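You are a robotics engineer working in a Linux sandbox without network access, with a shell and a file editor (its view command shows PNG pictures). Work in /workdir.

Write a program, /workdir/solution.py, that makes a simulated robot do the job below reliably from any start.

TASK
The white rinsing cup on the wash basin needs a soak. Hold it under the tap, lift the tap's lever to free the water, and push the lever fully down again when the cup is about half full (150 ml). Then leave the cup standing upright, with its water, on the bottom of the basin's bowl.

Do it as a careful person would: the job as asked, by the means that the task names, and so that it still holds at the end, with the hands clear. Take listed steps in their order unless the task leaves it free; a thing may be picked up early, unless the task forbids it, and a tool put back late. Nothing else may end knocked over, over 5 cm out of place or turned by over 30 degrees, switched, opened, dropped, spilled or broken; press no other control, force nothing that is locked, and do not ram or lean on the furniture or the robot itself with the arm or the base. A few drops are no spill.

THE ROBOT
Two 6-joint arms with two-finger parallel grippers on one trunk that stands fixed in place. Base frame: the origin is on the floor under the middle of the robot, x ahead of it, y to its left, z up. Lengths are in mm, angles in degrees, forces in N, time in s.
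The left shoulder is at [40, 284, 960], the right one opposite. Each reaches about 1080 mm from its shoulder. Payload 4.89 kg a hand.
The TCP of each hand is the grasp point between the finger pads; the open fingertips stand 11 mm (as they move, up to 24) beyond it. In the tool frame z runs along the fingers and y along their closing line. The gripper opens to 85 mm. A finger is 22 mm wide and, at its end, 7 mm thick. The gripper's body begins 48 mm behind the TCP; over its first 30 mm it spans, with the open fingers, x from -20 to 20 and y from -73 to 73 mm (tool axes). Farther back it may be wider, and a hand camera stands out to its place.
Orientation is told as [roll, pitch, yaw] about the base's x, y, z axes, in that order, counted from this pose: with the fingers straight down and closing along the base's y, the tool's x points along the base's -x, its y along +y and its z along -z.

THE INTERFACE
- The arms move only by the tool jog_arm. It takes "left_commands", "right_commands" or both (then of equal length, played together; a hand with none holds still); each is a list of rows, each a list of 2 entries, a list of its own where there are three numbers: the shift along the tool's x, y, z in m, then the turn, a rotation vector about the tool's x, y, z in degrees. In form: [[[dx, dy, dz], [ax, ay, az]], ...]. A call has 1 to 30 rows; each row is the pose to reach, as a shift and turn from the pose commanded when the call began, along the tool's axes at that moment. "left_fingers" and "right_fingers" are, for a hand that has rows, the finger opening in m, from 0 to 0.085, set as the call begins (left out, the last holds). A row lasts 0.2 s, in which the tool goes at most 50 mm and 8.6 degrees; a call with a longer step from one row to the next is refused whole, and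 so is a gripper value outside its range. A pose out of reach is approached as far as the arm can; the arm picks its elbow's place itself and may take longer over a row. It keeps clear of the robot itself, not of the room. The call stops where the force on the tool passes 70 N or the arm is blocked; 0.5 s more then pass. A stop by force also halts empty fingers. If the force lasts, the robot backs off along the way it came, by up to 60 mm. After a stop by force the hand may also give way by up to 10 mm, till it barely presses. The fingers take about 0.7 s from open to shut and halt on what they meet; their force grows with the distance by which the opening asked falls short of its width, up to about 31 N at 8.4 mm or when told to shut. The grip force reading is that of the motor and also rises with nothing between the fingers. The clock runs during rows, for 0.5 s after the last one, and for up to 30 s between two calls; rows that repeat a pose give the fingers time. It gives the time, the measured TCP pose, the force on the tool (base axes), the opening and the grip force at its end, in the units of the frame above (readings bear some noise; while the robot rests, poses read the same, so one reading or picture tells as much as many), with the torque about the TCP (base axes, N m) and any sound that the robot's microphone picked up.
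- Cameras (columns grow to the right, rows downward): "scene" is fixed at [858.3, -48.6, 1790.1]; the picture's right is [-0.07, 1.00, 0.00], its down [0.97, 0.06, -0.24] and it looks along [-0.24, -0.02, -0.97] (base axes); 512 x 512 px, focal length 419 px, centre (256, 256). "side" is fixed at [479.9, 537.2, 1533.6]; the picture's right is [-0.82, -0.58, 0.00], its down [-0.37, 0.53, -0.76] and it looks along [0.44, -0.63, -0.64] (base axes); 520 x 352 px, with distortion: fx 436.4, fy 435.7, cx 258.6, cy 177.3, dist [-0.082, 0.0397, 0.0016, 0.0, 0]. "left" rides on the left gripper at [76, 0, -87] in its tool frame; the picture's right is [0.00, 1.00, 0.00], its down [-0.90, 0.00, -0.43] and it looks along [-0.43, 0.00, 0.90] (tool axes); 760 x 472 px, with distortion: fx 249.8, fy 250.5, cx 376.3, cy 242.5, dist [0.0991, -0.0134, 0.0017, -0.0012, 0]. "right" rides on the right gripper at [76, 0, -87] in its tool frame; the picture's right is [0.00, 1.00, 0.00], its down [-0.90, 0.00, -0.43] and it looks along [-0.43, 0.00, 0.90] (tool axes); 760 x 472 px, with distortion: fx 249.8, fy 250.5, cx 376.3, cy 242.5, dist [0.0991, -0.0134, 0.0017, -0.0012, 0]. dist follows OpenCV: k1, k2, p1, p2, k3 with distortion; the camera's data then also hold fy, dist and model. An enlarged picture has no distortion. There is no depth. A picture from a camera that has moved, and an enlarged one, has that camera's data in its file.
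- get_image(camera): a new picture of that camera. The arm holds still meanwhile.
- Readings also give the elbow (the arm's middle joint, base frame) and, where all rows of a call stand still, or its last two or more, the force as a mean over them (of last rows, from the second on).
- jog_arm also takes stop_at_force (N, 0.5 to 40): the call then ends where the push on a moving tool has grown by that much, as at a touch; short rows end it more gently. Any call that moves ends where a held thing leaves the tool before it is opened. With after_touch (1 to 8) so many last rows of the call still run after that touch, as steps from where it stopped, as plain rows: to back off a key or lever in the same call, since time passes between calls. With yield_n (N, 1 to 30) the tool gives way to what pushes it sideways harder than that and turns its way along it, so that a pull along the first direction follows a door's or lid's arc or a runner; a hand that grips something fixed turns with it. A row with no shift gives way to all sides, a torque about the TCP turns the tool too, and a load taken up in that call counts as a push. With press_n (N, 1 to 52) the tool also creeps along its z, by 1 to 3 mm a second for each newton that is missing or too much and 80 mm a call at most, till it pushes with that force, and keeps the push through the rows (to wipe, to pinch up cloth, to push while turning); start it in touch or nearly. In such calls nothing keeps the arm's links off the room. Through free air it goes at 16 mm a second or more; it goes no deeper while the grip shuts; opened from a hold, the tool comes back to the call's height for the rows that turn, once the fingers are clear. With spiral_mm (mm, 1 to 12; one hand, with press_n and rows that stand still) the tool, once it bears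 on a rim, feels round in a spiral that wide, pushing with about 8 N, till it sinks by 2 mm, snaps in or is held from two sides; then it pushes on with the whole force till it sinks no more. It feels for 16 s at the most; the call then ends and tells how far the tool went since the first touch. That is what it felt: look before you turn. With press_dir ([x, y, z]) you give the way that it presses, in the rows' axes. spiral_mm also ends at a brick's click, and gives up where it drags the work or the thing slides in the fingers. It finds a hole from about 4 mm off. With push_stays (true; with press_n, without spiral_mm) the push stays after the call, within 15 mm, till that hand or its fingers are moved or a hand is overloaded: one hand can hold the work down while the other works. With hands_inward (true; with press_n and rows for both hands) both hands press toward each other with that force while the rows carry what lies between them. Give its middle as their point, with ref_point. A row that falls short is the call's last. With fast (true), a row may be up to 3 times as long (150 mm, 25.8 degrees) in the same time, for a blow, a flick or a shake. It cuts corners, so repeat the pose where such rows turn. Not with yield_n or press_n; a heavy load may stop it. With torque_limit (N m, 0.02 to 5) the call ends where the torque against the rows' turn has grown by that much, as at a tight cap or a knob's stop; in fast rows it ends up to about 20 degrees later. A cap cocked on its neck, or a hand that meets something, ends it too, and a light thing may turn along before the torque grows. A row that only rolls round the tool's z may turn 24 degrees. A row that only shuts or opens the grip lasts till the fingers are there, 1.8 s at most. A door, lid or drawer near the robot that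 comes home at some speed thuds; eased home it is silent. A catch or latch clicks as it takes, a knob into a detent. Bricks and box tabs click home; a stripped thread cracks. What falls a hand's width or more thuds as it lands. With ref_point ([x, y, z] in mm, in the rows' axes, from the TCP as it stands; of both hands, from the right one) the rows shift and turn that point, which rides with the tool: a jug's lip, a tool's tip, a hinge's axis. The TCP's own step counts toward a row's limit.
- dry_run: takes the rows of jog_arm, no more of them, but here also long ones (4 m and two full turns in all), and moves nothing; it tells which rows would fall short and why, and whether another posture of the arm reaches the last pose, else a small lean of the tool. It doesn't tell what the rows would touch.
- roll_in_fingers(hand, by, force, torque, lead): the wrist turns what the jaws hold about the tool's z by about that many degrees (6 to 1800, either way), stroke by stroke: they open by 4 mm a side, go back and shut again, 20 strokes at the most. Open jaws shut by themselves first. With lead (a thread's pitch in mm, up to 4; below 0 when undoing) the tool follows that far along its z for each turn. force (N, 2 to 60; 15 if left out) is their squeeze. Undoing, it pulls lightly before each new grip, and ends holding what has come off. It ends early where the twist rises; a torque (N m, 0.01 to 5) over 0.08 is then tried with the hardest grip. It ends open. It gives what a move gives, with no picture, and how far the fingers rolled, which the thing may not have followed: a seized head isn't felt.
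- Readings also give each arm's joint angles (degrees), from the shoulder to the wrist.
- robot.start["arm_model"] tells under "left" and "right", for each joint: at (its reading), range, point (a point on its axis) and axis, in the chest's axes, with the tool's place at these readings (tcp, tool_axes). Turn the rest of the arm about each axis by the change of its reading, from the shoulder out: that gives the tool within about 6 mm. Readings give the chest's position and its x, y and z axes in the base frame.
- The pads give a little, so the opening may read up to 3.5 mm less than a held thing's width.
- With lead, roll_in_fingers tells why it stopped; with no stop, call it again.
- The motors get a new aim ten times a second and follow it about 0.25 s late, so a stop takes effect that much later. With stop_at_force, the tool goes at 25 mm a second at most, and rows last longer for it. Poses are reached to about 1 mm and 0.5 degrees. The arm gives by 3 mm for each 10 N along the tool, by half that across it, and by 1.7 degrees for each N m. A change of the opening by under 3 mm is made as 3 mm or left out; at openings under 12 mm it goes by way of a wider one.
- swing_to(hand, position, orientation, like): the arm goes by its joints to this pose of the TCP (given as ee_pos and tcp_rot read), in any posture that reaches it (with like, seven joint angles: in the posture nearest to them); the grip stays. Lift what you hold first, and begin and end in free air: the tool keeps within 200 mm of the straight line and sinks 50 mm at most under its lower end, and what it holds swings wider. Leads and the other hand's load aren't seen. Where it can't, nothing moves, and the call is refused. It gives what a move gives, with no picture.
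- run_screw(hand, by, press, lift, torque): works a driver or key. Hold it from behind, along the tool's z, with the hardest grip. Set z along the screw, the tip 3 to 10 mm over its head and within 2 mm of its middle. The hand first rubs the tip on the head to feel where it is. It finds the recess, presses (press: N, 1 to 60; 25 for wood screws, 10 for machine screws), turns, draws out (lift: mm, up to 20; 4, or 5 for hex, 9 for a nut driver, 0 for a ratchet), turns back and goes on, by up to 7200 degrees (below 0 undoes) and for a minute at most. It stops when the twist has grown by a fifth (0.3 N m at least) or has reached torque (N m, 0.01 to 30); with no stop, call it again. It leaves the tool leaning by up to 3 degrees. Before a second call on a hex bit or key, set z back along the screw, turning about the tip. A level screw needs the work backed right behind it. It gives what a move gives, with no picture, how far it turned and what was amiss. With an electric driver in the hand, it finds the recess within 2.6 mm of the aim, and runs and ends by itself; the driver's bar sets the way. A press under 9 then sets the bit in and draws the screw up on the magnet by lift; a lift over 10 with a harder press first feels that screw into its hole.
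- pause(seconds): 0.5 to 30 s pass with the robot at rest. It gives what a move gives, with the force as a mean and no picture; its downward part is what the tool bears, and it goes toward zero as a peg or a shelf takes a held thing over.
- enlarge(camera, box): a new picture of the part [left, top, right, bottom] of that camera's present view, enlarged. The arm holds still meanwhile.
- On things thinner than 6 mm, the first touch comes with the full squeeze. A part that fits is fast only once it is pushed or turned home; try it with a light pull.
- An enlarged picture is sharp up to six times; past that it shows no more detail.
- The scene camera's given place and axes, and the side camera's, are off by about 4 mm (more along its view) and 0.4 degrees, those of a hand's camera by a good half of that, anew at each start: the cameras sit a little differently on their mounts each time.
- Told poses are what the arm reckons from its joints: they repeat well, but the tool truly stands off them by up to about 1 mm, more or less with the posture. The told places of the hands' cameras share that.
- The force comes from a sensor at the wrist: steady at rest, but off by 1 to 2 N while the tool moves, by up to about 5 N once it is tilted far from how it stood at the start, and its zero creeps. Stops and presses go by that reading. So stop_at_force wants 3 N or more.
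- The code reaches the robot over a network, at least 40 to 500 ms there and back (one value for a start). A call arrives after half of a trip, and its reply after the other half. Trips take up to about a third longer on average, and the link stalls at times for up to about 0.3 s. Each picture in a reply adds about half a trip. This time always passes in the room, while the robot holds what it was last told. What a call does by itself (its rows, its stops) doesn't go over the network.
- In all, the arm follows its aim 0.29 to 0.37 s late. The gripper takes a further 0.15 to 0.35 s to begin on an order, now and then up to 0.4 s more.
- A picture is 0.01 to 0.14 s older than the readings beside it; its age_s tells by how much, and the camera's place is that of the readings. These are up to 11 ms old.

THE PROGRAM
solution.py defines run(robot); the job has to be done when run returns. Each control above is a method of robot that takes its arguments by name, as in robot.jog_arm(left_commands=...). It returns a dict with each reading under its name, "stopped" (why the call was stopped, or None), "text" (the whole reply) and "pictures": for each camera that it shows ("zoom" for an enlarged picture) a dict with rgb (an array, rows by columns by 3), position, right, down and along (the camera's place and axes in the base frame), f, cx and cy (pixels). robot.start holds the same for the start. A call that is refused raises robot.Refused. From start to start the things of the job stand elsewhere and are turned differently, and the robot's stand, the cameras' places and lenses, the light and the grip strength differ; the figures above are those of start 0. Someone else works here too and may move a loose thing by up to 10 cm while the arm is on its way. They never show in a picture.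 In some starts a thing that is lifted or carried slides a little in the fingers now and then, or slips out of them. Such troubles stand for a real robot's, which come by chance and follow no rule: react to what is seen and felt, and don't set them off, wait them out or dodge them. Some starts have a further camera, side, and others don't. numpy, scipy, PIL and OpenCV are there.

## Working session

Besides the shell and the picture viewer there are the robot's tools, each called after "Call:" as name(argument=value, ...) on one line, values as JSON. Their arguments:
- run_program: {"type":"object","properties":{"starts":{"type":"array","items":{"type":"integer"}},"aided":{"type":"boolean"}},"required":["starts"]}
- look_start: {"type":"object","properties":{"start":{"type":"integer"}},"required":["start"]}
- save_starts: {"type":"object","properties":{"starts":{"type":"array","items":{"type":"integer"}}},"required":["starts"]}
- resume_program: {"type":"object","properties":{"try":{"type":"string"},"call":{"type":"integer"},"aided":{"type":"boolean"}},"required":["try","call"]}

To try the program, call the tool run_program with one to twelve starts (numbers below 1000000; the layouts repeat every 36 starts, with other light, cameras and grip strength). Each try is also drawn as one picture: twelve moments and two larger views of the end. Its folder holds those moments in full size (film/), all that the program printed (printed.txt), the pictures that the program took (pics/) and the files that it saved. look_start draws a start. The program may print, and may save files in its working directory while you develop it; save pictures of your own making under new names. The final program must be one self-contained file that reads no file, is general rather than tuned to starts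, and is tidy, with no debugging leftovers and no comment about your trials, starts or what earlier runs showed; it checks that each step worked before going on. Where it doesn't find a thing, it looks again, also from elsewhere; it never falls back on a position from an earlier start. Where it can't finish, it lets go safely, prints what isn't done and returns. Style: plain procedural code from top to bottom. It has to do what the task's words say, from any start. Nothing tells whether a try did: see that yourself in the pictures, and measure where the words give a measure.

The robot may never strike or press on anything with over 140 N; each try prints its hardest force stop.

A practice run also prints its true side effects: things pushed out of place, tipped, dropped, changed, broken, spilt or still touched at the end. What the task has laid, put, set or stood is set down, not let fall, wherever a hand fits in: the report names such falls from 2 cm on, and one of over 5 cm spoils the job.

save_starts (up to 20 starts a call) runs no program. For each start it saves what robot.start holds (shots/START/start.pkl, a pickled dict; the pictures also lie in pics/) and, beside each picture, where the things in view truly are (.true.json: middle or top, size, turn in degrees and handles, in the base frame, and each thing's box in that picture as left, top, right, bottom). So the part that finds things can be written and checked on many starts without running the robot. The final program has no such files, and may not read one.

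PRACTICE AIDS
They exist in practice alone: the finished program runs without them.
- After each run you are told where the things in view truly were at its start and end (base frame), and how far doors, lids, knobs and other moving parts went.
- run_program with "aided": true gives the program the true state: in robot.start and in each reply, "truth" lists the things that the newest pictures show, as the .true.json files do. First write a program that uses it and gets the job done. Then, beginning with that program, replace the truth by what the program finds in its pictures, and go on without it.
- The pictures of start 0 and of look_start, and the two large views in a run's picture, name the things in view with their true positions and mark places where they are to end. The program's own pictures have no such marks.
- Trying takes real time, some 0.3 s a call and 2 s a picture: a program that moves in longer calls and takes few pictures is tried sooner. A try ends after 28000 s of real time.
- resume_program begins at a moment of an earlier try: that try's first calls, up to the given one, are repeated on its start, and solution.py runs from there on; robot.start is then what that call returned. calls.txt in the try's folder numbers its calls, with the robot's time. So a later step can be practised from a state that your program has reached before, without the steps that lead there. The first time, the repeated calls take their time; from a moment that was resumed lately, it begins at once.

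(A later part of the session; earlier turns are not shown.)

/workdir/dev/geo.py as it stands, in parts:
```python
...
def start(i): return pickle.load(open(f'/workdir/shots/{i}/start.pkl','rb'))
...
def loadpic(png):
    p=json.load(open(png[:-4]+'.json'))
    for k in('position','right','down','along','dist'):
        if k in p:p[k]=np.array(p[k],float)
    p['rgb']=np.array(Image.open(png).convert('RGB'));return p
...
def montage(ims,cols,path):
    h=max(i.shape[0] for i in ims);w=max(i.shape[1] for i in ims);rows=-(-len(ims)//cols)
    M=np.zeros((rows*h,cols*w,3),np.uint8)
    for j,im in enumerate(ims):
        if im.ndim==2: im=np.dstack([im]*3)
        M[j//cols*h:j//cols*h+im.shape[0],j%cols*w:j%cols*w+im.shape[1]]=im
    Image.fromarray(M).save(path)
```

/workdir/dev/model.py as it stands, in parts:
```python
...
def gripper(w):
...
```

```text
pause t 54.7 L [0.3, 0.7, -2.7] [-0.04, 0.0, -0.05] 9.3 R [-2.7, -3.2, 5.3] ({'centre': [871.0, -42.0, 809.0], 'yaw': 170.0, 'tilt': 2, 'foot_top_z': [760.0, 859.0]}, -0.0, -2.5)
t 56.0 right at [156.7  49.4 943.6] err [-2.44  1.06  1.36] 0.38 F [-3.9, 1.6, 0.0] w 13.3 (([66.0, 5.0, 809.0], 170.0, 2, [760.0, 859.0]), 0.0, -2.9)
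fingers right 29.4 0.0 F [1.2, 0.1, -1.2] T [0.05, 0.09, 0.04] None
t 60.8 right at [135.3  27.3 982.7] err [-0.39  0.85  0.49] 0.18 F [1.9, -0.2, -1.0] w 29.4 (([67.0, 5.0, 809.0], 170.0, 2, [759.0, 859.0]), 0.0, -2.9)
pause t 64.7 L [0.5, 0.7, -3.1] [-0.06, 0.01, -0.08] 9.3 R [1.5, -0.2, -1.0] ({'centre': [872.0, -42.0, 809.0], 'yaw': 170.0, 'tilt': 2, 'foot_top_z': [759.0, 859.0]}, 0.0, -2.9)
t 69.0 right at [ 32.5 -47.1 969. ] err [-0.32  0.79  0.27] 0.23 F [1.1, 0.1, -0.9] w 85.2 (([67.0, 5.0, 809.0], 170.0, 2, [759.0, 859.0]), 0.0, -2.9)
t 71.4 left at [ 25.6  41.6 849.9] err [ 0.22 -0.11 -0.1 ] 0.13 F [1.1, 0.4, -2.5] w 9.3 (([16.0, 2.0, 807.0], 170.0, 2, [757.0, 856.0]), 0.0, -2.9)
t 74.6 left at [ 16.2  40.  795.1] err [0.12 0.14 0.1 ] 0.12 F [1.1, 0.3, -2.5] w 9.3 (([1.0, 2.0, 752.0], 162.0, 2, [702.0, 802.0]), 0.0, -2.9)
STOPPED stopped in row 12 (left hand): the force on the tool changed
t 78.6 left at [ 16.   39.9 767.8] err [-0.08  0.04 17.8 ] 0.21 F [0.8, 0.5, -1.7] w 9.3 (([1.0, 2.0, 725.0], 162.0, 2, [675.0, 774.0]), 0.0, -2.9)
t 80.0 left at [ 16.2  40.1 767.8] err [0.2 0.2 1.5] 0.14 F [0.6, 0.6, 1.2] w 9.3 (([1.0, 2.0, 725.0], 162.0, 2, [675.0, 774.0]), 0.0, -2.9)
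fingers left 36.9 0.0 F [1.1, 0.3, -0.5] T [-0.08, 0.13, -0.07] None
t 84.5 left at [ 15.9  39.8 817.6] err [-0.1 -0.1 -0.2] 0.22 F [0.7, -0.1, -0.8] w 36.9 (([1.0, 0.0, 724.0], 162.0, 2, [674.0, 774.0]), 0.0, -2.9)
t 87.9 left at [ -0.8 116.4 946.2] err [-0.16  0.43 -0.13] 0.13 F [0.6, -0.2, -0.3] w 36.9 (([1.0, 0.0, 724.0], 162.0, 2, [674.0, 774.0]), 0.0, -2.9)

start 34: the program ran to its end; ended at 81 s after 67 calls; force stops 0; side effects: none; picture: runs/013_start34/film.png
truly, at the start (base frame, mm): rinsing cup middle [948.0, -123.0, 868.0], turned 154.0 degrees; wash basin top [755.0, -197.0, 677.0], turned -90.0 degrees; face wash bottle pump middle [930.0, -367.0, 1048.0], slid to -0.0 (shut 0.0, open 14.0); face wash bottle middle [935.0, -364.0, 920.0], turned -58.0 degrees; basin tap lever middle [935.0, -184.0, 914.0], turned to -0.0 degrees (shut 0.0, open 26.0); basin tap heat collar middle [938.0, -193.0, 889.0], turned to -0.0 degrees (shut -45.0, open 45.0); foot spray can cap middle [433.0, -477.0, 745.0], turned -70.0 degrees; hair oil spray spray button middle [387.0, -449.0, 759.0], slid to -0.0 (shut 0.0, open 5.0); face mist bottle spray button middle [495.0, -612.0, 724.0], slid to -0.0 (shut 0.0, open 5.0)
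truly, at the end (base frame, mm): rinsing cup middle [755.0, -197.0, 724.0], turned 121.0 degrees; wash basin top [755.0, -197.0, 677.0], turned -90.0 degrees; basin tap lever middle [934.0, -184.0, 914.0], turned to 0.0 degrees (shut 0.0, open 26.0); basin tap heat collar middle [938.0, -193.0, 889.0], turned to -2.7 degrees (shut -45.0, open 45.0); face wash bottle middle [935.0, -364.0, 920.0], turned -58.0 degrees; face wash bottle pump middle [930.0, -367.0, 1048.0], slid to -0.0 (shut 0.0, open 14.0)
truly, parts that move: face wash bottle pump slides from 0 (shut) to 14 (open) mm: -0 at the start, -0 to -0 on the way, -0 at the end; basin tap lever turns from 0 (shut) to 26 (open) degrees: -0 at the start, -0 to 5.9 on the way, 0 at the end; basin tap heat collar turns from -45 (shut) to 45 (open) degrees: -0 at the start, -2.8 to -0 on the way, -2.7 at the end; hair oil spray spray button slides from 0 (shut) to 5 (open) mm: -0 at the start, -0 to -0 on the way, -0 at the end; face mist bottle spray button slides from 0 (shut) to 5 (open) mm: -0 at the start, -0 to -0 on the way, -0 at the end
'yaw': 131.0, 'tilt': 3, 'foot_top_z': [760.0, 861.0]}, 5.9, -1.1)
pause t 46.1 L [-0.4, 1.3, -1.4] [-0.07, -0.05, -0.03] 8.9 R [-9.2, -0.3, -2.7] ({'centre': [822.0, -193.0, 810.0], 'yaw': 131.0, 'tilt': 3, 'foot_top_z': [759.0, 861.0]}, 5.9, -1.1)
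pause t 47.9 L [-0.5, 1.2, -1.8] [-0.05, -0.07, -0.02] 8.9 R [-8.6, 0.2, -2.1] ({'centre': [822.0, -193.0, 810.0], 'yaw': 131.0, 'tilt': 3, 'foot_top_z': [759.0, 861.0]}, 5.9, -1.1)
t 49.5 right at [157.1  49.1 942.6] err [-1.12 -1.85  4.37] 1.30 F [-9.4, -5.9, 5.9] w 13.9 (([67.0, 4.0, 810.0], 131.0, 3, [760.0, 861.0]), -0.0, -2.2)
pause t 51.3 L [-0.2, 1.5, -1.9] [-0.07, -0.03, -0.08] 8.9 R [-8.0, -5.5, 5.1] ({'centre': [822.0, -193.0, 810.0], 'yaw': 131.0, 'tilt': 3, 'foot_top_z': [760.0, 861.0]}, -0.0, -2.3)
t 52.4 right at [157.   48.5 942.6] err [-2.14  0.16  0.36] 0.82 F [-9.7, -0.1, -0.2] w 13.2 (([67.0, 4.0, 810.0], 131.0, 3, [760.0, 861.0]), 0.0, -2.8)
fingers right 29.5 0.0 F [-2.4, -1.0, -0.7] T [0.13, -0.33, -0.04] None
t 56.8 right at [136.1  26.7 981.9] err [ 0.41  0.25 -0.31] 0.32 F [-2.1, -0.9, -0.5] w 29.5 (([67.0, 4.0, 810.0], 131.0, 3, [759.0, 861.0]), 0.0, -2.7)
pause t 60.4 L [0.1, 1.1, -2.5] [-0.08, -0.04, -0.07] 8.9 R [-2.1, -0.8, -0.3] ({'centre': [822.0, -193.0, 810.0], 'yaw': 131.0, 'tilt': 3, 'foot_top_z': [760.0, 861.0]}, 0.0, -2.7)
t 64.2 right at [ 32.6 -47.7 968.1] err [-0.22  0.19 -0.63] 0.13 F [-0.9, -0.1, -0.5] w 85.2 (([67.0, 4.0, 810.0], 131.0, 3, [759.0, 861.0]), 0.0, -2.7)
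t 66.3 left at [ 26.   41.8 850.3] err [0.62 0.09 0.3 ] 0.18 F [0.4, 1.3, -2.0] w 8.9 (([17.0, 1.0, 808.0], 131.0, 3, [757.0, 859.0]), 0.0, -2.7)
t 68.8 left at [ 16.3  40.3 794.8] err [ 0.22  0.44 -0.2 ] 0.34 F [0.0, 0.7, -1.6] w 8.9 (([2.0, 1.0, 753.0], 123.0, 3, [702.0, 804.0]), 0.0, -2.7)
STOPPED stopped in row 12 (left hand): the force on the tool changed
t 72.4 left at [ 15.9  39.8 767. ] err [-0.18 -0.06 17.  ] 0.06 F [-0.4, 0.9, -2.0] w 8.9 (([1.0, 1.0, 725.0], 123.0, 3, [674.0, 775.0]), 0.0, -2.7)
t 73.5 left at [ 15.9  40.1 766.9] err [0.  0.3 1.4] 0.14 F [-1.1, 1.6, 1.6] w 8.9 (([1.0, 1.0, 725.0], 123.0, 3, [674.0, 776.0]), 0.0, -2.7)
fingers left 36.5 0.0 F [-0.5, 0.8, 0.0] T [-0.12, -0.1, 0.01] None
t 78.0 left at [ 15.7  40.1 817.5] err [-0.2  0.3  0.5] 0.10 F [-0.1, 0.6, -0.2] w 36.5 (([0.0, 0.0, 724.0], 121.0, 1, [675.0, 773.0]), 0.0, -2.7)
t 80.8 left at [ -0.8 116.3 946.3] err [-0.16  0.33 -0.03] 0.17 F [0.3, -0.2, -0.2] w 36.5 (([0.0, 0.0, 724.0], 121.0, 1, [675.0, 773.0]), 0.0, -2.7)
```

```bash
cd /workdir
cat > dev/s1.py <<'EOF'
import re,sys,glob
for d in sorted(glob.glob(sys.argv[1])):
    out=[];last=None
    for l in open(d+'/printed.txt'):
        m=re.match(r't ([\d.]+) left at \[([^\]]*)\].* w ([\d.]+) \(\(\[([^\]]*)\], ([-\d.]+), (\d+), \[([^\]]*)\]',l)
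        if m:
            p=[float(a) for a in m[2].split()];c=[float(a) for a in m[4].split(',')]
            out.append('%s:w%s t%s dz%.0f'%(m[1].split('.')[0],m[3],m[6],p[2]-c[2]) if float(m[3])<20 else '(%d,%d)'%(c[0],c[1]))
        if l.startswith('fingers left') and float(l.split()[2])<20: out.append('grip '+l.split()[3])
    print(d[9:],' '.join(out[:12]))
EOF
python dev/s1.py 'runs/013*'
```

```text
start0 (181,81) (181,81) (181,81) grip 30.5 15:w9.3 t2 dz42 17:w9.3 t2 dz42 20:w9.3 t2 dz42 23:w9.3 t2 dz43 27:w9.3 t2 dz42 75:w9.3 t2 dz43 78:w9.3 t2 dz43 83:w9.3 t2 dz42
start1 (188,126) (188,126) (188,126) grip 37.0 12:w8.8 t2 dz42 13:w8.8 t2 dz42 16:w8.8 t2 dz43 19:w8.8 t2 dz43 21:w8.4 t5 dz43 64:w8.4 t5 dz44 67:w8.4 t5 dz44 70:w8.4 t5 dz43
start10 (187,108) (187,108) (187,108) grip 36.8 13:w9.2 t2 dz42 15:w9.2 t2 dz42 18:w9.2 t3 dz42 21:w9.2 t2 dz42 24:w9.2 t2 dz42 80:w9.2 t2 dz42 83:w9.2 t3 dz42 87:w9.2 t3 dz42
start12 (170,128) (170,128) (170,128) grip 25.9 14:w9.3 t1 dz43 16:w9.3 t1 dz43 19:w9.3 t1 dz43 21:w9.3 t1 dz42 25:w9.3 t1 dz43 71:w9.3 t2 dz43 74:w9.3 t2 dz43 78:w9.3 t2 dz43
start2 (174,194) (174,194) (174,194) grip 29.9 12:w9.2 t4 dz44 13:w8.8 t4 dz45 16:w8.8 t4 dz46 19:w8.8 t4 dz46 21:w8.8 t4 dz45 68:w8.8 t5 dz46 71:w8.8 t5 dz46 74:w8.8 t5 dz46
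start34 (193,74) (193,74) (193,74) grip 41.8 12:w8.9 t3 dz42 14:w8.9 t3 dz42 17:w8.9 t3 dz42 20:w8.9 t3 dz42 22:w8.9 t3 dz42 66:w8.9 t3 dz42 68:w8.9 t3 dz42 72:w8.9 t3 dz42
start4 (193,164) (193,164) (193,164) grip 37.9 14:w9.1 t2 dz42 15:w9.1 t2 dz43 19:w9.1 t2 dz42 22:w9.1 t2 dz42 25:w9.1 t2 dz43 73:w9.1 t2 dz43 76:w9.1 t2 dz43 80:w9.1 t2 dz43
start5 (153,161) (153,161) (153,161) grip 29.9 12:w9.2 t4 dz44 13:w8.8 t4 dz45 16:w8.8 t7 dz45 19:w8.8 t7 dz45 22:w8.8 t7 dz45 66:w8.8 t8 dz46 69:w8.8 t8 dz46 72:w8.8 t8 dz46
start6 (172,171) (172,171) (172,171) grip 36.0 16:w9.4 t3 dz44 18:w9.0 t3 dz45 22:w9.0 t3 dz46 25:w9.0 t4 dz46 29:w9.0 t4 dz45 89:w9.0 t5 dz46 93:w9.0 t5 dz46 97:w9.0 t5 dz46
start7 (194,99) (194,99) (194,99) grip 28.0 15:w9.2 t3 dz42 16:w9.2 t3 dz42 20:w9.2 t3 dz42 23:w9.2 t3 dz42 27:w8.8 t5 dz42 82:w8.8 t5 dz42 86:w8.8 t5 dz43 91:w8.8 t5 dz43
start8 (195,122) (195,122) (195,122) grip 30.5 15:w9.2 t1 dz44 17:w9.2 t1 dz44 21:w9.2 t1 dz43 24:w9.2 t1 dz44 28:w9.2 t1 dz43 82:w9.2 t2 dz44 86:w9.2 t3 dz44 91:w9.2 t3 dz44
start9 (190,174) (190,174) (190,174) grip 21.4 12:w9.2 t2 dz43 13:w9.2 t2 dz42 16:w9.2 t2 dz43 19:w9.2 t2 dz43 21:w9.2 t2 dz43 67:w9.2 t2 dz43 70:w9.2 t2 dz43 73:w9.2 t2 dz43
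```

```bash
cd /workdir/dev && cat > see.py <<'EOF'
import cv2
import numpy as np
from scipy.spatial.transform import Rotation

UP = np.array([0.0, 0.0, 1.0])
RNG = np.random.default_rng(0)


def unit(v):
    v = np.asarray(v, float)
    return v / np.linalg.norm(v, axis=-1, keepdims=True)


def edge_field(rgb):
    """Thin edges as doubled-angle normals whose length saturates with the contrast."""
    log = cv2.GaussianBlur(np.log(rgb.astype(np.float32) + 10), (0, 0), 1.1)
    layers = np.dstack([log.mean(2), (log[..., 0] - log[..., 2]) / 2])
    dx, dy = cv2.Sobel(layers, -1, 1, 0), cv2.Sobel(layers, -1, 0, 1)
    cos2, sin2 = (dx * dx - dy * dy).sum(2), (2 * dx * dy).sum(2)
    power, angle = np.hypot(cos2, sin2), np.arctan2(sin2, cos2) / 2
    rows, cols = np.indices(power.shape, np.float32)
    ridge = np.ones(power.shape, bool)
    for side in (-1, 1):
        ridge &= power >= cv2.remap(power, cols + side * np.cos(angle), rows + side * np.sin(angle), cv2.INTER_LINEAR)
    spacing = np.maximum(abs(np.cos(angle)), abs(np.sin(angle)))
    gain = ridge / (power + 6 * np.median(power) + 1e-6)
    return np.dstack([cos2 * gain, sin2 * gain]).astype(np.float32)


def project(view, points):
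    """Pixel columns and rows of points; what lies behind or far beside the camera lands off the picture."""
    x, y, z = np.moveaxis(((points - view["eye"]) @ view["axes"]).astype(np.float32), -1, 0)
    z = np.maximum(z, 1)
    x, y = x / z, y / z
    k1, k2, p1, p2, _ = view["dist"]
    r = np.minimum(x * x + y * y, 3)
    swell = 1 + r * (k1 + r * k2)
    x, y = x * swell + 2 * p1 * x * y + p2 * (r + 2 * x * x), y * swell + p1 * (r + 2 * y * y) + 2 * p2 * x * y
    return np.where(r < 3, view["cx"] + view["f"] * x, -99), view["cy"] + view["fy"] * y


def support(view, outline, blur):
    """For each point of each outline, from about 0 to 1: how well an edge of its direction runs through it."""
    if blur not in view["fields"]:
        view["fields"][blur] = cv2.GaussianBlur(view["edges"], (0, 0), blur) * (2.5 * blur)
    points, tangents = outline
    u, v = project(view, points)
    u2, v2 = project(view, points + tangents)
    du, dv = u2 - u, v2 - v
    field = cv2.remap(view["fields"][blur], u, v, cv2.INTER_LINEAR)
    return (field[..., 0] * (dv * dv - du * du) - field[..., 1] * 2 * du * dv) / (du * du + dv * dv + 1e-9)


def climb(score, guess, spread, blurs, count=160):
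    """Cross-entropy search for the parameters that score best, on ever sharper edges."""
    mean, root = np.array(guess, float), np.diag(np.array(spread, float))
    for blur in blurs:
        for _ in range(4):
            tries = mean + RNG.normal(size=(count, len(mean))) @ root.T
            best = tries[np.argsort(score(tries, blur))[-count // 8:]]
            steps = best - mean
            root = np.linalg.cholesky(0.75 * steps.T @ steps / len(best) + 0.25 * root @ root.T)
            mean = best.mean(0)
    return mean, score(mean[None], blurs[-1])[0]


def strokes(lines, spacing):
    """Points and tangents along polylines."""
    points, tangents = [], []
    for line in lines:
        line = np.array(line, float)
        for a, b in zip(line, line[1:]):
            count = max(1, round(np.linalg.norm(b - a) / spacing))
            points += [a + (b - a) * (i + 0.5) / count for i in range(count)]
            tangents += [unit(b - a)] * count
    return np.array(points), np.array(tangents)


def turned_outline(eye, foot, axis, rings=(), walls=()):
    """Outline of a round thing seen from eye, for many poses (rows of foot and axis) at once.

    rings: (height, radius, first and last angle from the side facing the eye, points);
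    walls: (lower height, its radius, upper height, its radius, points on each side).
    """
    foot, axis = (a[:, None] for a in np.broadcast_arrays(np.atleast_2d(foot), unit(np.atleast_2d(axis))))
    rise = ((eye - foot) * axis).sum(-1, keepdims=True)
    out = eye - foot - rise * axis
    reach, front = np.linalg.norm(out, axis=-1, keepdims=True), unit(out)
    side = np.cross(axis, front)
    points, tangents = [], []
    for height, radius, first, last, count in rings:
        angle = np.radians(first + (last - first) * (np.arange(count) + 0.5) / count)[:, None]
        points.append(foot + height * axis + radius * (np.cos(angle) * front + np.sin(angle) * side))
        tangents.append(np.cos(angle) * side - np.sin(angle) * front)
    for low, low_radius, high, high_radius, count in walls:
        flare = (high_radius - low_radius) / (high - low)
        cos = np.clip((low_radius + flare * (rise - low)) / reach, -1, 1)
        along = ((high - low) * (np.arange(count) + 0.5) / count)[:, None]
        for sign in (-1, 1):
            radial = cos * front + sign * np.sqrt(1 - cos * cos) * side
            points.append(foot + (low + along) * axis + (low_radius + flare * along) * radial)
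            tangents.append(np.broadcast_to(axis + flare * radial, points[-1].shape))
    return np.concatenate(points, 1), np.concatenate(tangents, 1)


def make_view(picture, offset=(0, 0, 0)):
    axes = np.array([picture["right"], picture["down"], picture["along"]], float).T
    view = {key: float(picture[key]) for key in ("f", "cx", "cy")}
    view.update(fy=float(picture.get("fy", picture["f"])), dist=[float(k) for k in picture.get("dist", [0] * 5)],
                eye=picture["position"] + axes @ offset, axes=axes, rgb=picture["rgb"],
                edges=edge_field(picture["rgb"]), fields={})
    return view
EOF
cat > dv.py <<'EOF'
import pickle,glob,time,numpy as np,cv2
from geo import start,truth,basin_frame,montage
from see import *
np.set_printoptions(precision=2,suppress=True,linewidth=170)
def draw(view,outlines,box=None,s=2,edges=False,gamma=.7):
    im=(255*(view['rgb']/255.)**gamma).astype(np.uint8)
    if edges: im=np.dstack([np.clip(255-255*np.linalg.norm(view['edges'],axis=2),0,255).astype(np.uint8)]*3)
    if box is None: box=(0,0,im.shape[1],im.shape[0])
    x0,y0,x1,y1=[int(b) for b in box];x0=max(x0,0);y0=max(y0,0)
    im=cv2.resize(np.ascontiguousarray(im[y0:y1,x0:x1]),None,fx=s,fy=s,interpolation=cv2.INTER_CUBIC)
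    for k,o in enumerate(outlines):
        u,v=project(view,o[0].reshape(-1,3))
        for a,b in zip(u,v):
            if abs(a)<3000 and abs(b)<3000: cv2.circle(im,(int(((a-x0+.5)*s-.5)*16),int(((b-y0+.5)*s-.5)*16)),18,[(255,0,0),(0,200,255),(0,255,0),(255,0,255)][k%4],-1,cv2.LINE_AA,4)
    return im
def around(view,P,half):
    u,v=project(view,np.array(P,float)[None]);return (u[0]-half,v[0]-half,u[0]+half,v[0]+half)
def logs(pat='013*'):
    return {int(d.split('start')[1]):pickle.load(open(d+'/log.pkl','rb')) for d in sorted(glob.glob('/workdir/runs/'+pat))}
def th(r,name): return next((t for t in r.get('truth',[]) if t['name']==name),None)
EOF
cat > c1.py <<'EOF'
from dv import *
a=np.radians(25.5);MOUNT=np.array([[0,-np.cos(a),-np.sin(a)],[1,0,0],[0,-np.sin(a),np.cos(a)]]);EYE=np.array([75.8,0,-86.6])
def model(q):
    L=[]
    for s in(-1,1):
        L+=[[(8,s*42.6,10.7),(-8.5,s*42.6,11.2)],[(-11,s*42.6,8),(-11,s*42.6,-25)],[(11,s*48.2,6.5),(11,s*48.2,-1)],[(11,s*43,6.7),(11,s*48,6.7)],
            [(27.5,s*11,-58.4),(27.5,s*5.5,-58.4),(24.5,0,-58.4)],[(19.5,s*29,-48.7),(19.5,s*21,-58)]]
    return strokes(L,1.2)
P,T=model(0);print(len(P))
res=[];ims=[];t=time.time()
for i in range(38):
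    for h in('left','right'):
        v=make_view(start(i)['pictures'][h]);v.update(eye=EYE,axes=MOUNT)
        x,s=climb(lambda X,b:support(v,(P-(X@MOUNT.T)[:,None],T),b).mean(1),[0,0,0],[2,2,2],(4,2,1))
        res.append(np.r_[x,s])
        if i in(0,5,16):ims.append(draw(v,[(P-MOUNT@x,T)],(200,265,560,472),2))
res=np.array(res);print(time.time()-t,res.mean(0),res.std(0),np.sort(res[:,3])[:6],abs(res).max(0));montage(ims,2,'../v/a.png')
EOF
python c1.py
```

```text
144
7.218624830245972 [0.22 0.65 0.29 0.67] [1.34 1.1  2.37 0.04] [0.59 0.6  0.6  0.6  0.6  0.61] [3.87 3.16 6.63 0.78]
```

View /workdir/v/a.png

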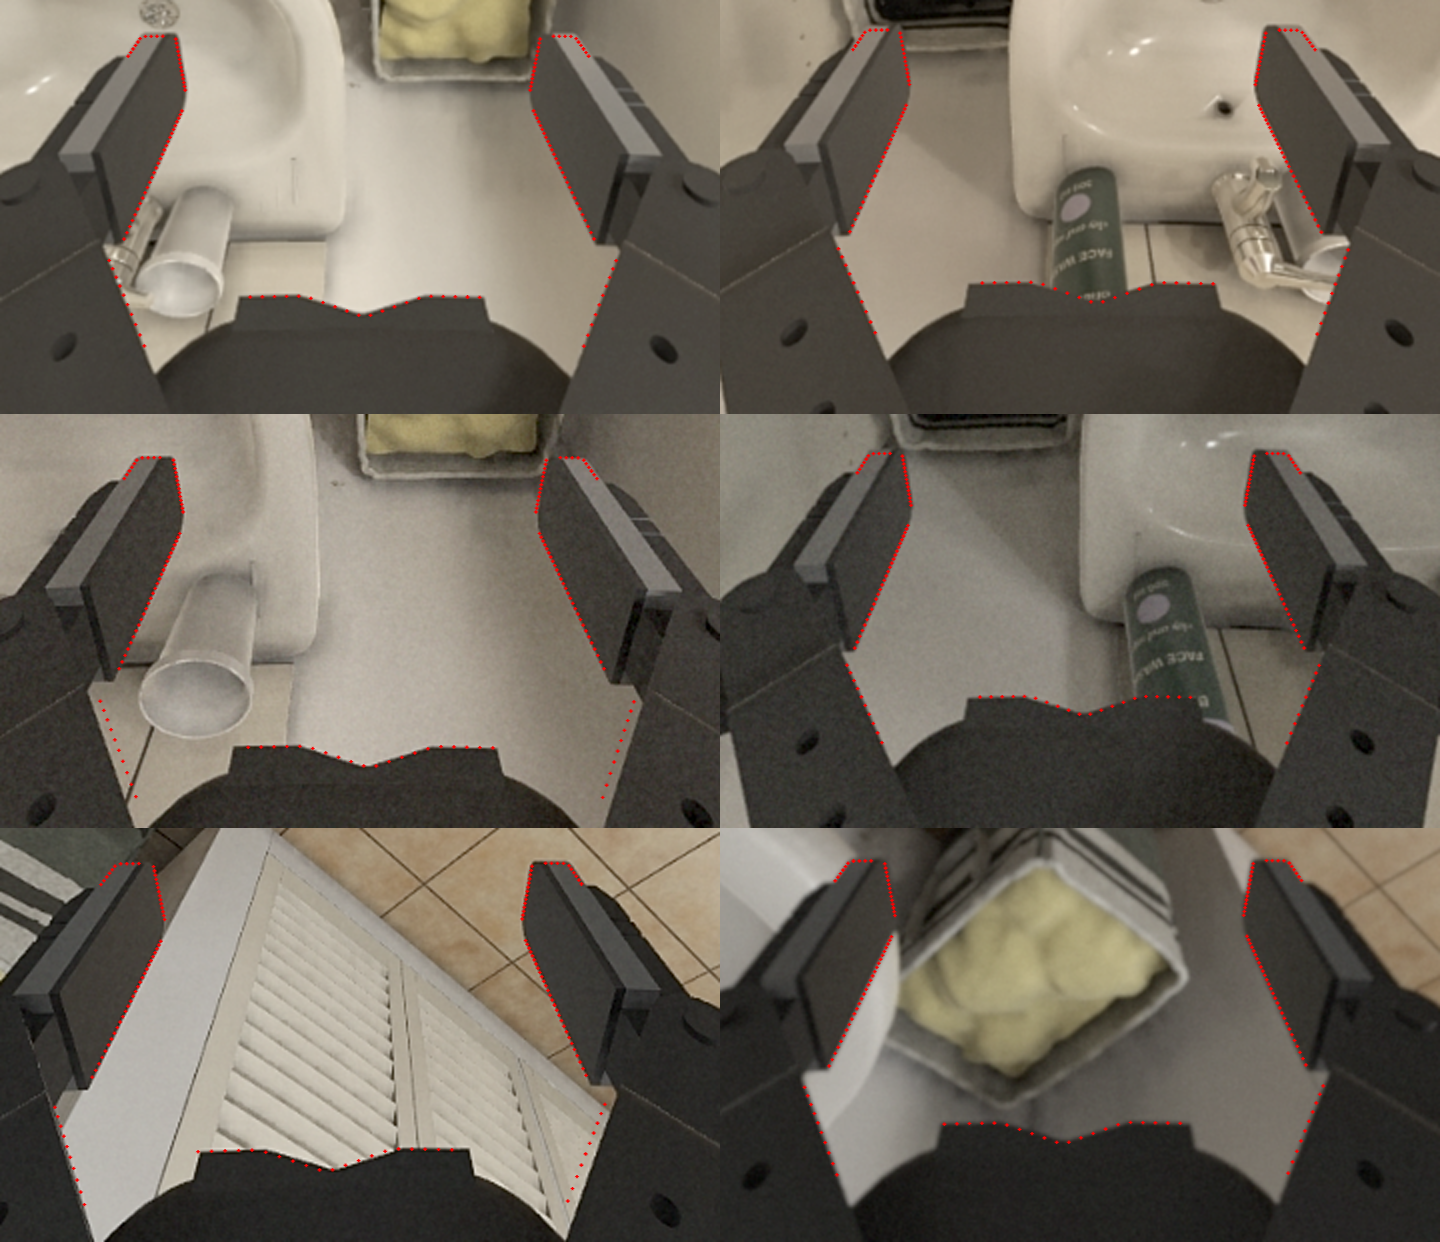

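```bash
cd /workdir/dev && python - <<'EOF'
s=open('see.py').read()
s=s.replace('''    log = cv2.GaussianBlur(np.log(rgb.astype(np.float32) + 10), (0, 0), 1.1)
    layers = np.dstack([log.mean(2), (log[..., 0] - log[..., 2]) / 2])
''','''    smooth = cv2.GaussianBlur(rgb.astype(np.float32), (0, 0), 1.1)
    layers = np.dstack([smooth.mean(2), (smooth[..., 0] - smooth[..., 2]) / 2])
''').replace('''    spacing = np.maximum(abs(np.cos(angle)), abs(np.sin(angle)))
''','')
open('see.py','w').write(s)
EOF
cat >> dv.py <<'EOF'
from scipy.ndimage import map_coordinates
def proj64(view,P):
    q=(P-view['eye'])@view['axes'];x=q[...,0]/q[...,2];y=q[...,1]/q[...,2];k1,k2,p1,p2,_=view['dist'];r=x*x+y*y;g=1+r*(k1+r*k2)
    return np.stack([view['cx']+view['f']*(x*g+2*p1*x*y+p2*(r+2*x*x)),view['cy']+view['fy']*(y*g+p1*(r+2*y*y)+2*p2*x*y)],-1)
def measure(view,P,T,reach=3,near=2.):
    """nearest strong subpixel edge along the normal: target px, normal, weight"""
    if 'grey' not in view:
        g=cv2.GaussianBlur(view['rgb'].astype(np.float32).mean(2),(0,0),1.);view['grey']=(cv2.Sobel(g,-1,1,0)/8,cv2.Sobel(g,-1,0,1)/8)
    a=proj64(view,P);d=unit(proj64(view,P+T*.1)-a);n=np.c_[-d[:,1],d[:,0]];s=np.arange(-reach-.25,reach+.26,.25)
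    q=a[:,None]+n[:,None]*s[:,None];gx,gy=[map_coordinates(g,[q[...,1],q[...,0]],order=1) for g in view['grey']]
    gn=abs(gx*n[:,:1]+gy*n[:,1:]);gt=abs(gx*d[:,:1]+gy*d[:,1:]);gn=cv2.GaussianBlur(gn,(0,0),1.5,sigmaY=.01)
    pk=(gn[:,1:-1]>gn[:,:-2])&(gn[:,1:-1]>=gn[:,2:])&(gn>2*gt)[:,1:-1];val=pk*gn[:,1:-1]*np.exp(-(s[1:-1]/near)**2/2);k=val.argmax(1)+1;i=np.arange(len(P))
    g0=gn[i,k];w=(val.max(1)>0)*g0**2/(g0**2+1.5**2)
    return a+n*s[k][:,None],n,w,s[k]
EOF
cat > c2.py <<'EOF'
from dv import *
from scipy.optimize import least_squares
from scipy.sparse import lil_matrix
a=np.radians(25.5);MOUNT=np.array([[0,-np.cos(a),-np.sin(a)],[1,0,0],[0,-np.sin(a),np.cos(a)]]);EYE=np.array([75.8,0,-86.6])
q0=np.array([8,10.7,-8.5,11.2, -11,-11, 11,48.2,6.7, 27.5,-58.4,24.5,-58.4,5.5, 19.5,29,-48.7,19.5,21,-58, 11.3,27.5,-58.4,11.3,27.5,-62.])
sig=np.array([1,1,1,1,1,1,.3,1,1, 6,6,6,6,2, 6,6,6,6,6,6, 3,6,6,3,6,6.])
def lines(q):
    L=[]
    for s in(-1,1):
        L+=[[(q[0],s*42.6,q[1]),(q[2],s*42.6,q[3])],[(q[4],s*42.6,8),(q[5],s*42.6,-25)],[(q[6],s*q[7],6),(q[6],s*q[7],0)],[(q[6],s*43.5,q[8]),(q[6],s*47.5,q[8])],
            [(q[9],s*10.5,q[10]),(q[9],s*q[13],q[10])],[(q[9],s*q[13],q[10]),(q[11],0,q[12])],[(q[14],s*q[15],q[16]),(q[17],s*q[18],q[19])]]
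    return np.array(L,float)
cnt=[12,24,5,4,8,8,16]*2
def model(q):
    L=lines(q);P=[l[0]+(l[1]-l[0])*((np.arange(c)+.5)/c)[:,None] for l,c in zip(L,cnt)];T=[np.tile(unit(l[1]-l[0]),(c,1)) for l,c in zip(L,cnt)]
    return np.vstack(P),np.vstack(T)
V=[];X=[];P,T=model(q0)
for i in range(38):
    for h in('left','right'):
        v=make_view(start(i)['pictures'][h]);v.update(eye=EYE,axes=MOUNT)
        x,s=climb(lambda X,b:support(v,(P-(X@MOUNT.T)[:,None],T),b).mean(1),[0,0,0],[2,2,2],(4,2,1));V.append(v);X.append(np.r_[x,0,0,0])
X=np.array(X);q=q0.copy();sx=np.array([1.3,1.3,2.4,.2,.2,.2])
def vw(v,x): v.update(eye=EYE+MOUNT@x[:3],axes=MOUNT@Rotation.from_rotvec(x[3:],degrees=True).as_matrix());return v
for it in range(6):
    P,T=model(q);M=[measure(vw(v,x),P,T,5 if it<3 else 2,3) for v,x in zip(V,X)]
    for k in range(3):
        nq=len(q);H=np.zeros((nq+6*len(V),)*2);g=np.zeros(len(H));R=[]
        Ps=[model(q+.01*e)[0] for e in np.eye(nq)];P=model(q)[0]
        for j,(v,x,(t,n,w,_)) in enumerate(zip(V,X,M)):
            f=lambda P,x:((proj64(vw(v,x),P)-t)*n).sum(1)
            r=f(P,x);J=np.array([(f(p,x)-r)/.01 for p in Ps]+[(f(P,x+.01*e)-r)/.01 for e in np.eye(6)]).T;W=w/(1+(r/.5)**2)/.5**2;ix=np.r_[np.arange(nq),nq+6*j+np.arange(6)]
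            H[np.ix_(ix,ix)]+=J.T@(J*W[:,None]);g[ix]+=J.T@(W*r);R.append(np.where(w>.5,r,np.nan))
        pr=np.r_[1/sig**2,np.tile(1/sx**2,len(V))];d=-np.linalg.solve(H+np.diag(pr),g+pr*np.r_[q-q0,X.ravel()]);q+=d[:nq];X+=d[nq:].reshape(-1,6)
    print(it,np.nanmedian(abs(np.array(R))),X.mean(0),X.std(0))
print(q[:20]);print(lines(q)[7:].round(1).tolist())
R=np.array(R);e=np.cumsum([0]+cnt);print([np.nanmedian(abs(R[:,a:b])).round(2) for a,b in zip(e,e[1:])])
pickle.dump((X,q),open('cal.pkl','wb'))
EOF
python c2.py
```

```text
0 0.17476244196281418 [ 0.1   0.09 -0.08 -0.    0.05 -0.03] [1.22 1.17 2.67 0.17 0.15 0.13]
1 0.07458134578272535 [ 0.11  0.06 -0.14 -0.    0.04 -0.03] [1.24 1.2  2.73 0.11 0.14 0.11]
2 0.06620887801795908 [ 0.08  0.07 -0.17 -0.    0.06 -0.04] [1.25 1.19 2.73 0.12 0.14 0.11]
3 0.03524316771985941 [ 0.1   0.07 -0.15 -0.    0.05 -0.04] [1.25 1.19 2.72 0.11 0.13 0.12]
4 0.07130310788628852 [ 0.08  0.07 -0.16 -0.    0.05 -0.04] [1.26 1.19 2.73 0.12 0.14 0.11]
5 0.029681960363910093 [ 0.1   0.06 -0.16 -0.    0.05 -0.04] [1.25 1.19 2.72 0.11 0.13 0.12]
[  8.    11.6   -8.49  11.44 -10.62 -10.69  11.16  49.16   8.21  11.99 -48.86  11.83 -50.82   7.71  18.58  29.48 -48.7   19.89  21.27 -58.23]
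[[[8.0, 42.6, 11.6], [-8.5, 42.6, 11.4]], [[-10.6, 42.6, 8.0], [-10.7, 42.6, -25.0]], [[11.2, 49.2, 6.0], [11.2, 49.2, 0.0]], [[11.2, 43.5, 8.2], [11.2, 47.5, 8.2]], [[12.0, 10.5, -48.9], [12.0, 7.7, -48.9]], [[12.0, 7.7, -48.9], [11.8, 0.0, -50.8]], [[18.6, 29.5, -48.7], [19.9, 21.3, -58.2]]]
[np.float64(0.05), np.float64(0.02), np.float64(0.02), np.float64(0.24), np.float64(0.02), np.float64(0.03), np.float64(0.13), np.float64(0.07), np.float64(0.02), np.float64(0.03), np.float64(0.22), np.float64(0.03), np.float64(0.03), np.float64(0.14)]
```

```bash
cd /workdir/dev && cat >> see.py <<'EOF'


# A hand camera's place and its axes (right, down, along) in the tool frame, and edges of the open gripper.
LENS = np.array([75.8, 0.0, -86.6])
LENS_AXES = np.array([[0.0, -0.9026, -0.4305], [1.0, 0.0, 0.0], [0.0, -0.4305, 0.9026]])
GRIPPER_EDGES = strokes([np.array(line) * (1, side, 1) for side in (-1, 1) for line in (
    [(8, 42.6, 11.6), (-8.5, 42.6, 11.4)], [(-10.6, 42.6, 8), (-10.7, 42.6, -25)],
    [(11.2, 49.2, 6), (11.2, 49.2, 0)], [(12, 14, -48.9), (12, 7.7, -48.9), (11.8, 0, -50.8)])], 0.8)


def mount_error(picture):
    """How far a hand camera sits off its told place, in its own axes, from where it sees the open gripper."""
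    view = dict(make_view(picture), eye=LENS, axes=LENS_AXES)
    points, tangents = GRIPPER_EDGES

    def score(tries, blur):
        return support(view, (points - (tries @ LENS_AXES.T)[:, None], tangents), blur).mean(1)

    error, quality = climb(score, [0, 0, 0], [2, 2, 3.5], (4, 2, 1))
    return error if quality > 0.4 else np.zeros(3)
EOF
python - <<'EOF'
from dv import *
X,q=pickle.load(open('cal.pkl','rb'));E=[]
for i in range(38):
    for h in('left','right'):E.append(mount_error(start(i)['pictures'][h]))
d=np.array(E)-X[:,:3];print(d.mean(0),d.std(0),abs(d).max(0))
# basin-frame views of all logs
import geo
D={}
for s,L in logs().items():
    O=np.array(th(L[0][2],'wash basin')['top'])*[1,1,0];off={p['cam']:mount_error(p) for t,p,r in L[:2]}
    D[s]=[dict(tag=t,cam=p['cam'],pic=dict(p,position=p['position']-O),off=off[p['cam']],r={k:v for k,v in r.items() if k!='pictures'},O=O) for t,p,r in L]
pickle.dump(D,open('/workdir/v/D13.pkl','wb'))
print([(i,e['tag'],e['cam'][0]) for i,e in enumerate(D[0])])
EOF
cat >> dv.py <<'EOF'
def vof(e): return make_view(e['pic'],e['off'])
def loadD(n='D13'): return pickle.load(open(f'/workdir/v/{n}.pkl','rb'))
def cup_truth(e):
    c=th(e['r'],'rinsing cup');return np.array(c['centre'])-e['O'],c['tilt']
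EOF
cat > c3.py <<'EOF'
from dv import *
D=loadD()
def tap(eye):
    A=[turned_outline(eye,[183.5,4,0],UP,[(820,26,-100,100,16),(883,22,-80,80,12),(897,22,-80,80,12),(913,21,-180,180,20),(923,9,-180,180,12)],[(830,22,912,22,12)]),
       turned_outline(eye,[172.5,33,928],[-10,29,8],[(31.7,5.5,-180,180,8)],[(0,5.5,31,5.5,8)]),
       turned_outline(eye,[160,4,858],[-73,0,35],[(81,12,-180,180,12)],[(5,13,80,12,12)]),
       turned_outline(eye,[92.3,3.5,872],UP,[(0,8,-100,100,8)]),
       turned_outline(eye,[0,0,668],UP,[(0,27,-180,180,24)]),turned_outline(eye,[114.6,0,775],[-1,0,.4],[(0,8,-180,180,12)]),
       [a[None] for a in strokes([[(237,-200,820),(237,200,820)]],10)]]
    return A
ims=[]
for s,tag,cam,c,half in[(4,'heldR','right',[140,10,860],90),(4,'held','left',[150,10,880],140),(4,'prelever','right',[140,10,890],150),(8,'survey','left',[140,10,860],90),(4,'survey','right',[0,0,668],45),(4,'survey','right',[114,0,775],45)]:
    e=next(e for e in D[s] if e['tag']==tag and e['cam']==cam);v=vof(e);ims.append(draw(v,tap(v['eye']),around(v,c,half),250/half))
montage(ims,3,'../v/a.png')
EOF
python c3.py
```

```text
[ 0.13  0.   -0.05] [0.26 0.16 0.04] [0.66 0.5  0.14]
[(0, 'start', 'l'), (1, 'start', 'r'), (2, 'survey', 'r'), (3, 'survey', 'l'), (4, 'hover', 'l'), (5, 'astride', 'l'), (6, 'held', 'l'), (7, 'held', 'l'), (8, 'heldR', 'r'), (9, 'held', 'l'), (10, 'heldR', 'r'), (11, 'prelever', 'r'), (12, 'lever', 'r'), (13, 'fill', 'r'), (14, 'fill', 'r'), (15, 'fill', 'r'), (16, 'fill', 'r'), (17, 'fill', 'r'), (18, 'stream', 'l'), (19, 'shut', 'r'), (20, 'shut', 'r'), (21, 'held', 'l'), (22, 'postlever', 'r'), (23, 'held', 'l'), (24, 'heldR', 'r'), (25, 'held', 'l'), (26, 'heldR', 'r'), (27, 'stands', 'l'), (28, 'above', 'l'), (29, 'end', 'r'), (30, 'end', 'l')]
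```

View /workdir/v/a.png

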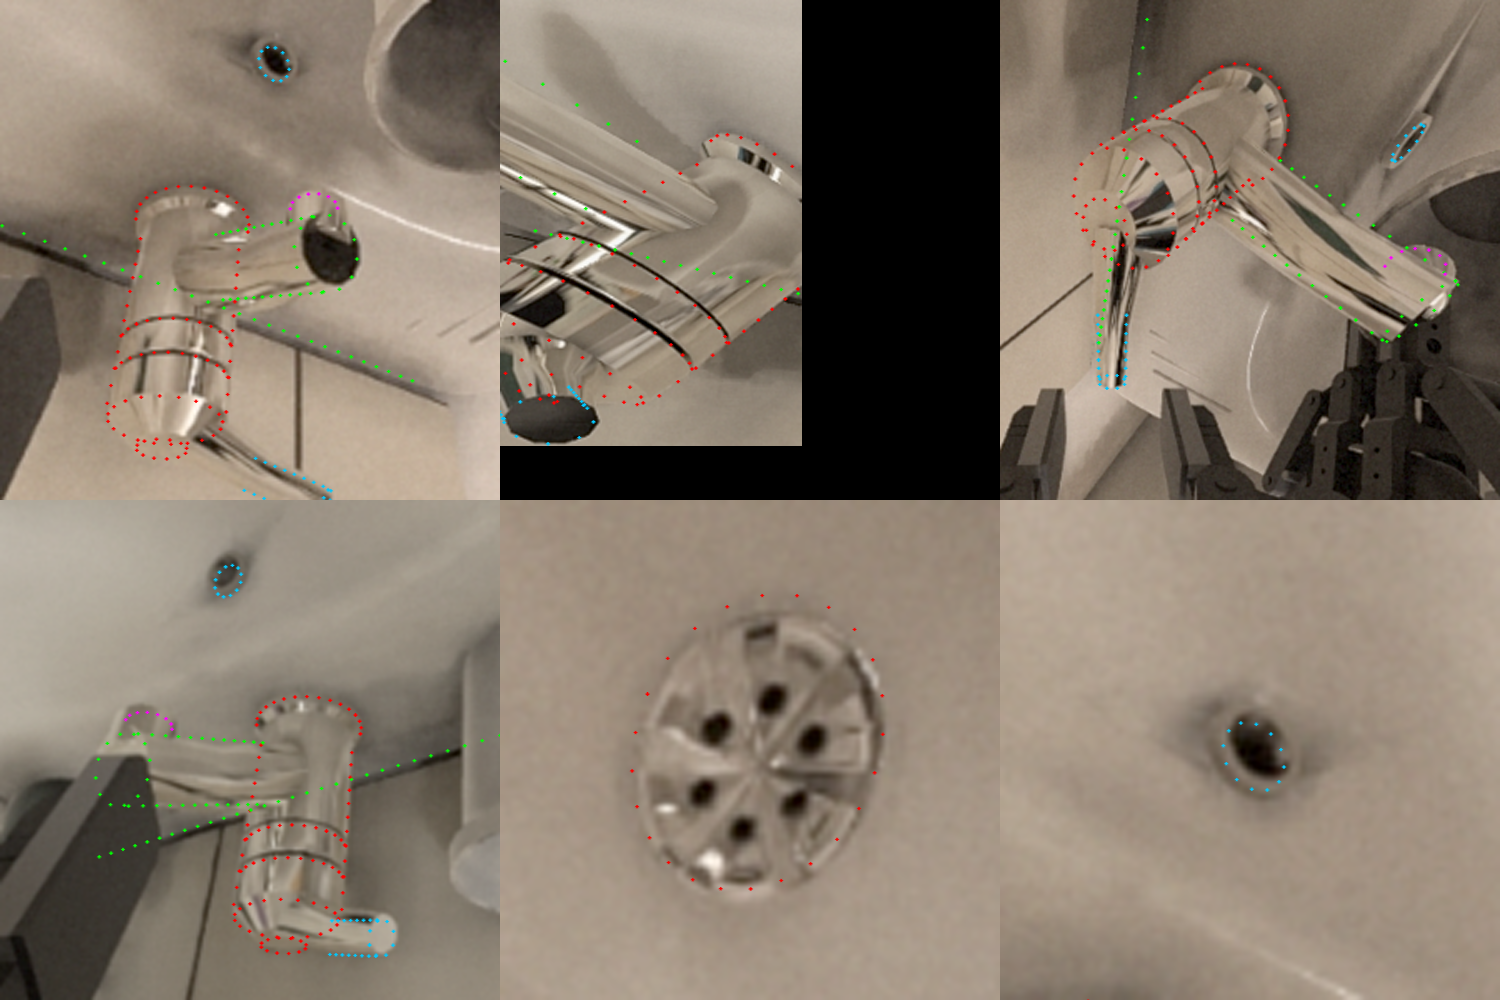

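```bash
cd /workdir/dev && cat >> dv.py <<'EOF'
def bundle(fn,q0,sig,V,reach=(5,5,4,3,2,2),ymax=275):
    q0=np.array(q0,float);q=q0.copy();sig=np.array(sig,float)
    for rc in reach:
        H=np.diag(1/sig**2);g=(q-q0)/sig**2;R=[];Wt=[]
        for v in V:
            P,T=[a.reshape(-1,3) for a in fn(q,v)];t,n,w,s=measure(v,P,T,rc,rc*.7);a=proj64(v,P)
            ok=(a[:,0]>5)&(a[:,0]<755)&(a[:,1]>5)&(a[:,1]<467)&((a[:,1]<ymax)|(abs(a[:,0]-376)<v.get('gap',0)))&(((P-v['eye'])@v['axes'])[:,2]>20);w=w*ok
            r=-s;J=np.array([((proj64(v,fn(q+.01*e,v)[0].reshape(-1,3))-a)*n).sum(1)/.01 for e in np.eye(len(q))]).T;W=w/(1+(r/1.)**2)/9
            H+=J.T@(J*W[:,None]);g+=J.T@(W*r);R.append(np.where(w>.4,r,np.nan));Wt.append(np.where(ok,w,np.nan))
        q=q-1.3*np.linalg.solve(H,g)
    print(fn.__name__,q.round(1).tolist(),'res %.2f'%np.nanmedian(abs(np.array(R))),'w %.2f'%np.nanmean(Wt));return q
EOF
cat > c4.py <<'EOF'
from dv import *
import warnings;warnings.simplefilter('ignore')
D=loadD();V=[]
for s in D:
    seen=set()
    for e in D[s]:
        k=(e['tag'],e['cam'])
        if k in seen and e['tag'] not in('held',):continue
        if e['tag'] in('survey','hover','held','heldR','prelever','end','astride'):
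            v=vof(e);v.update(tag=e['tag'],cam=e['cam'],s=s,n=sum(1 for x in V if x['s']==s and x['tag']==e['tag']),gap=85 if e['tag'] in('survey','heldR') or k==('end','right') else 0);V.append(v);seen.add(k)
TV=[v for v in V if v['tag'] in('survey','prelever','heldR','hover') or (v['tag']=='held' and v['n']==0) ]
RV=[v for v in V if v['tag'] in('prelever','heldR') or (v['tag']=='survey' and v['s'] not in(0,34)) or (v['tag']=='held' and v['n']==0)]
def body(q,v): return turned_outline(v['eye'],[q[0],q[1],0],UP,[(q[2],q[3],-90,90,16),(q[4],q[6],-80,80,12),(q[5],q[6],-80,80,12),(q[7],q[8],-180,180,20),(q[9],q[10],-180,180,12)],[(832,q[11],905,q[12],12)])
def lever(q,v):
    a=np.array([q[0],33,q[1]]);b=q[2:5];L=np.linalg.norm(b-a);return turned_outline(v['eye'],a,b-a,[(L,q[6],-180,180,10)],[(0,q[5],L,q[6],10)])
def spout(q,v):
    a=np.array([155,q[0],q[1]]);b=q[2:5];L=np.linalg.norm(b-a);return turned_outline(v['eye'],a,b-a,[(L,q[6],-180,180,12)],[(0,q[5],L-10,q[6],14)])
def aer(q,v): return turned_outline(v['eye'],q[:3],UP,[(0,q[3],-100,100,8)])
def drain(q,v): return turned_outline(v['eye'],q[:3],UP,[(0,q[3],-180,180,30)])
def holes(q,v):
    a=np.radians(q[4]+60*np.arange(6));return turned_outline(v['eye'],q[:3]+q[3]*np.c_[np.cos(a),np.sin(a),0*a],UP,[(0,q[5],-180,180,8)])
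def overflow(q,v): return turned_outline(v['eye'],q[:3],[-1,0,q[3]/50],[(0,q[4],-180,180,14)])
def joint(q,v): return [a[None] for a in strokes([[(q[0],-130,q[1]),(q[0],-30,q[1])],[(q[0],30,q[1]),(q[0],200,q[1])]],10)]
DV=[v for v in V if v['tag']=='survey' or (v['tag']=='held' and v['n'] in(1,2,4))]
Q=[(body,bundle(body,[183.5,4,820,26,883,897,22,910,21,920,9,22,22],[3]*13,TV)),
(lever,bundle(lever,[172.5,928,162.5,62,936,6,5.5],[3]*7,RV)),
(spout,bundle(spout,[4,864,87,3.7,893,12,12],[3]*7,RV)),
(aer,bundle(aer,[92.3,3.5,872,8],[3]*4,RV)),
(drain,bundle(drain,[0,0,672,26],[3]*4,DV)),
(holes,bundle(holes,[0,0,673,12,0,2.7],[3,3,3,3,20,2],DV,(3,2,2,1.5,1.5,1.5))),
(overflow,bundle(overflow,[114.6,0,775,20,6],[3,3,3,10,2],DV)),
(joint,bundle(joint,[235,820],[4,4],TV))]
ims=[]
for s,tag,cam,c,half in[(4,'heldR','right',[140,10,860],90),(9,'hover','left',[150,10,880],140),(4,'prelever','right',[140,10,890],150),(9,'survey','left',[140,10,860],90),(4,'survey','right',[0,0,668],45),(4,'survey','right',[114,0,775],45)]:
    v=next(v for v in V if v['s']==s and v['tag']==tag and v['cam']==cam);ims.append(draw(v,[f(q,v) for f,q in Q],around(v,c,half),230/half))
montage(ims,3,'../v/a.png')
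EOF
time python c4.py
```

```text
body [183.7, 3.5, 822.0, 26.2, 882.4, 896.4, 21.8, 910.3, 21.6, 920.0, 10.0, 22.3, 22.0] res 0.75 w 0.53
lever [172.6, 927.6, 163.3, 61.8, 935.7, 5.5, 5.5] res 0.75 w 0.59
spout [5.1, 863.8, 85.7, 3.7, 891.4, 12.2, 10.9] res 0.75 w 0.58
aer [91.0, 3.7, 869.9, 8.2] res 0.50 w 0.54
drain [-0.1, -0.7, 672.5, 25.9] res 0.75 w 0.67
holes [0.5, -0.7, 671.8, 11.6, 0.4, 3.0] res 0.50 w 0.16
overflow [112.4, -0.4, 772.0, 19.6, 7.5] res 0.75 w 0.48
joint [230.4, 826.4] res 0.50 w 0.49
real	0m19.123s
user	0m17.058s
sys	0m2.779s
```

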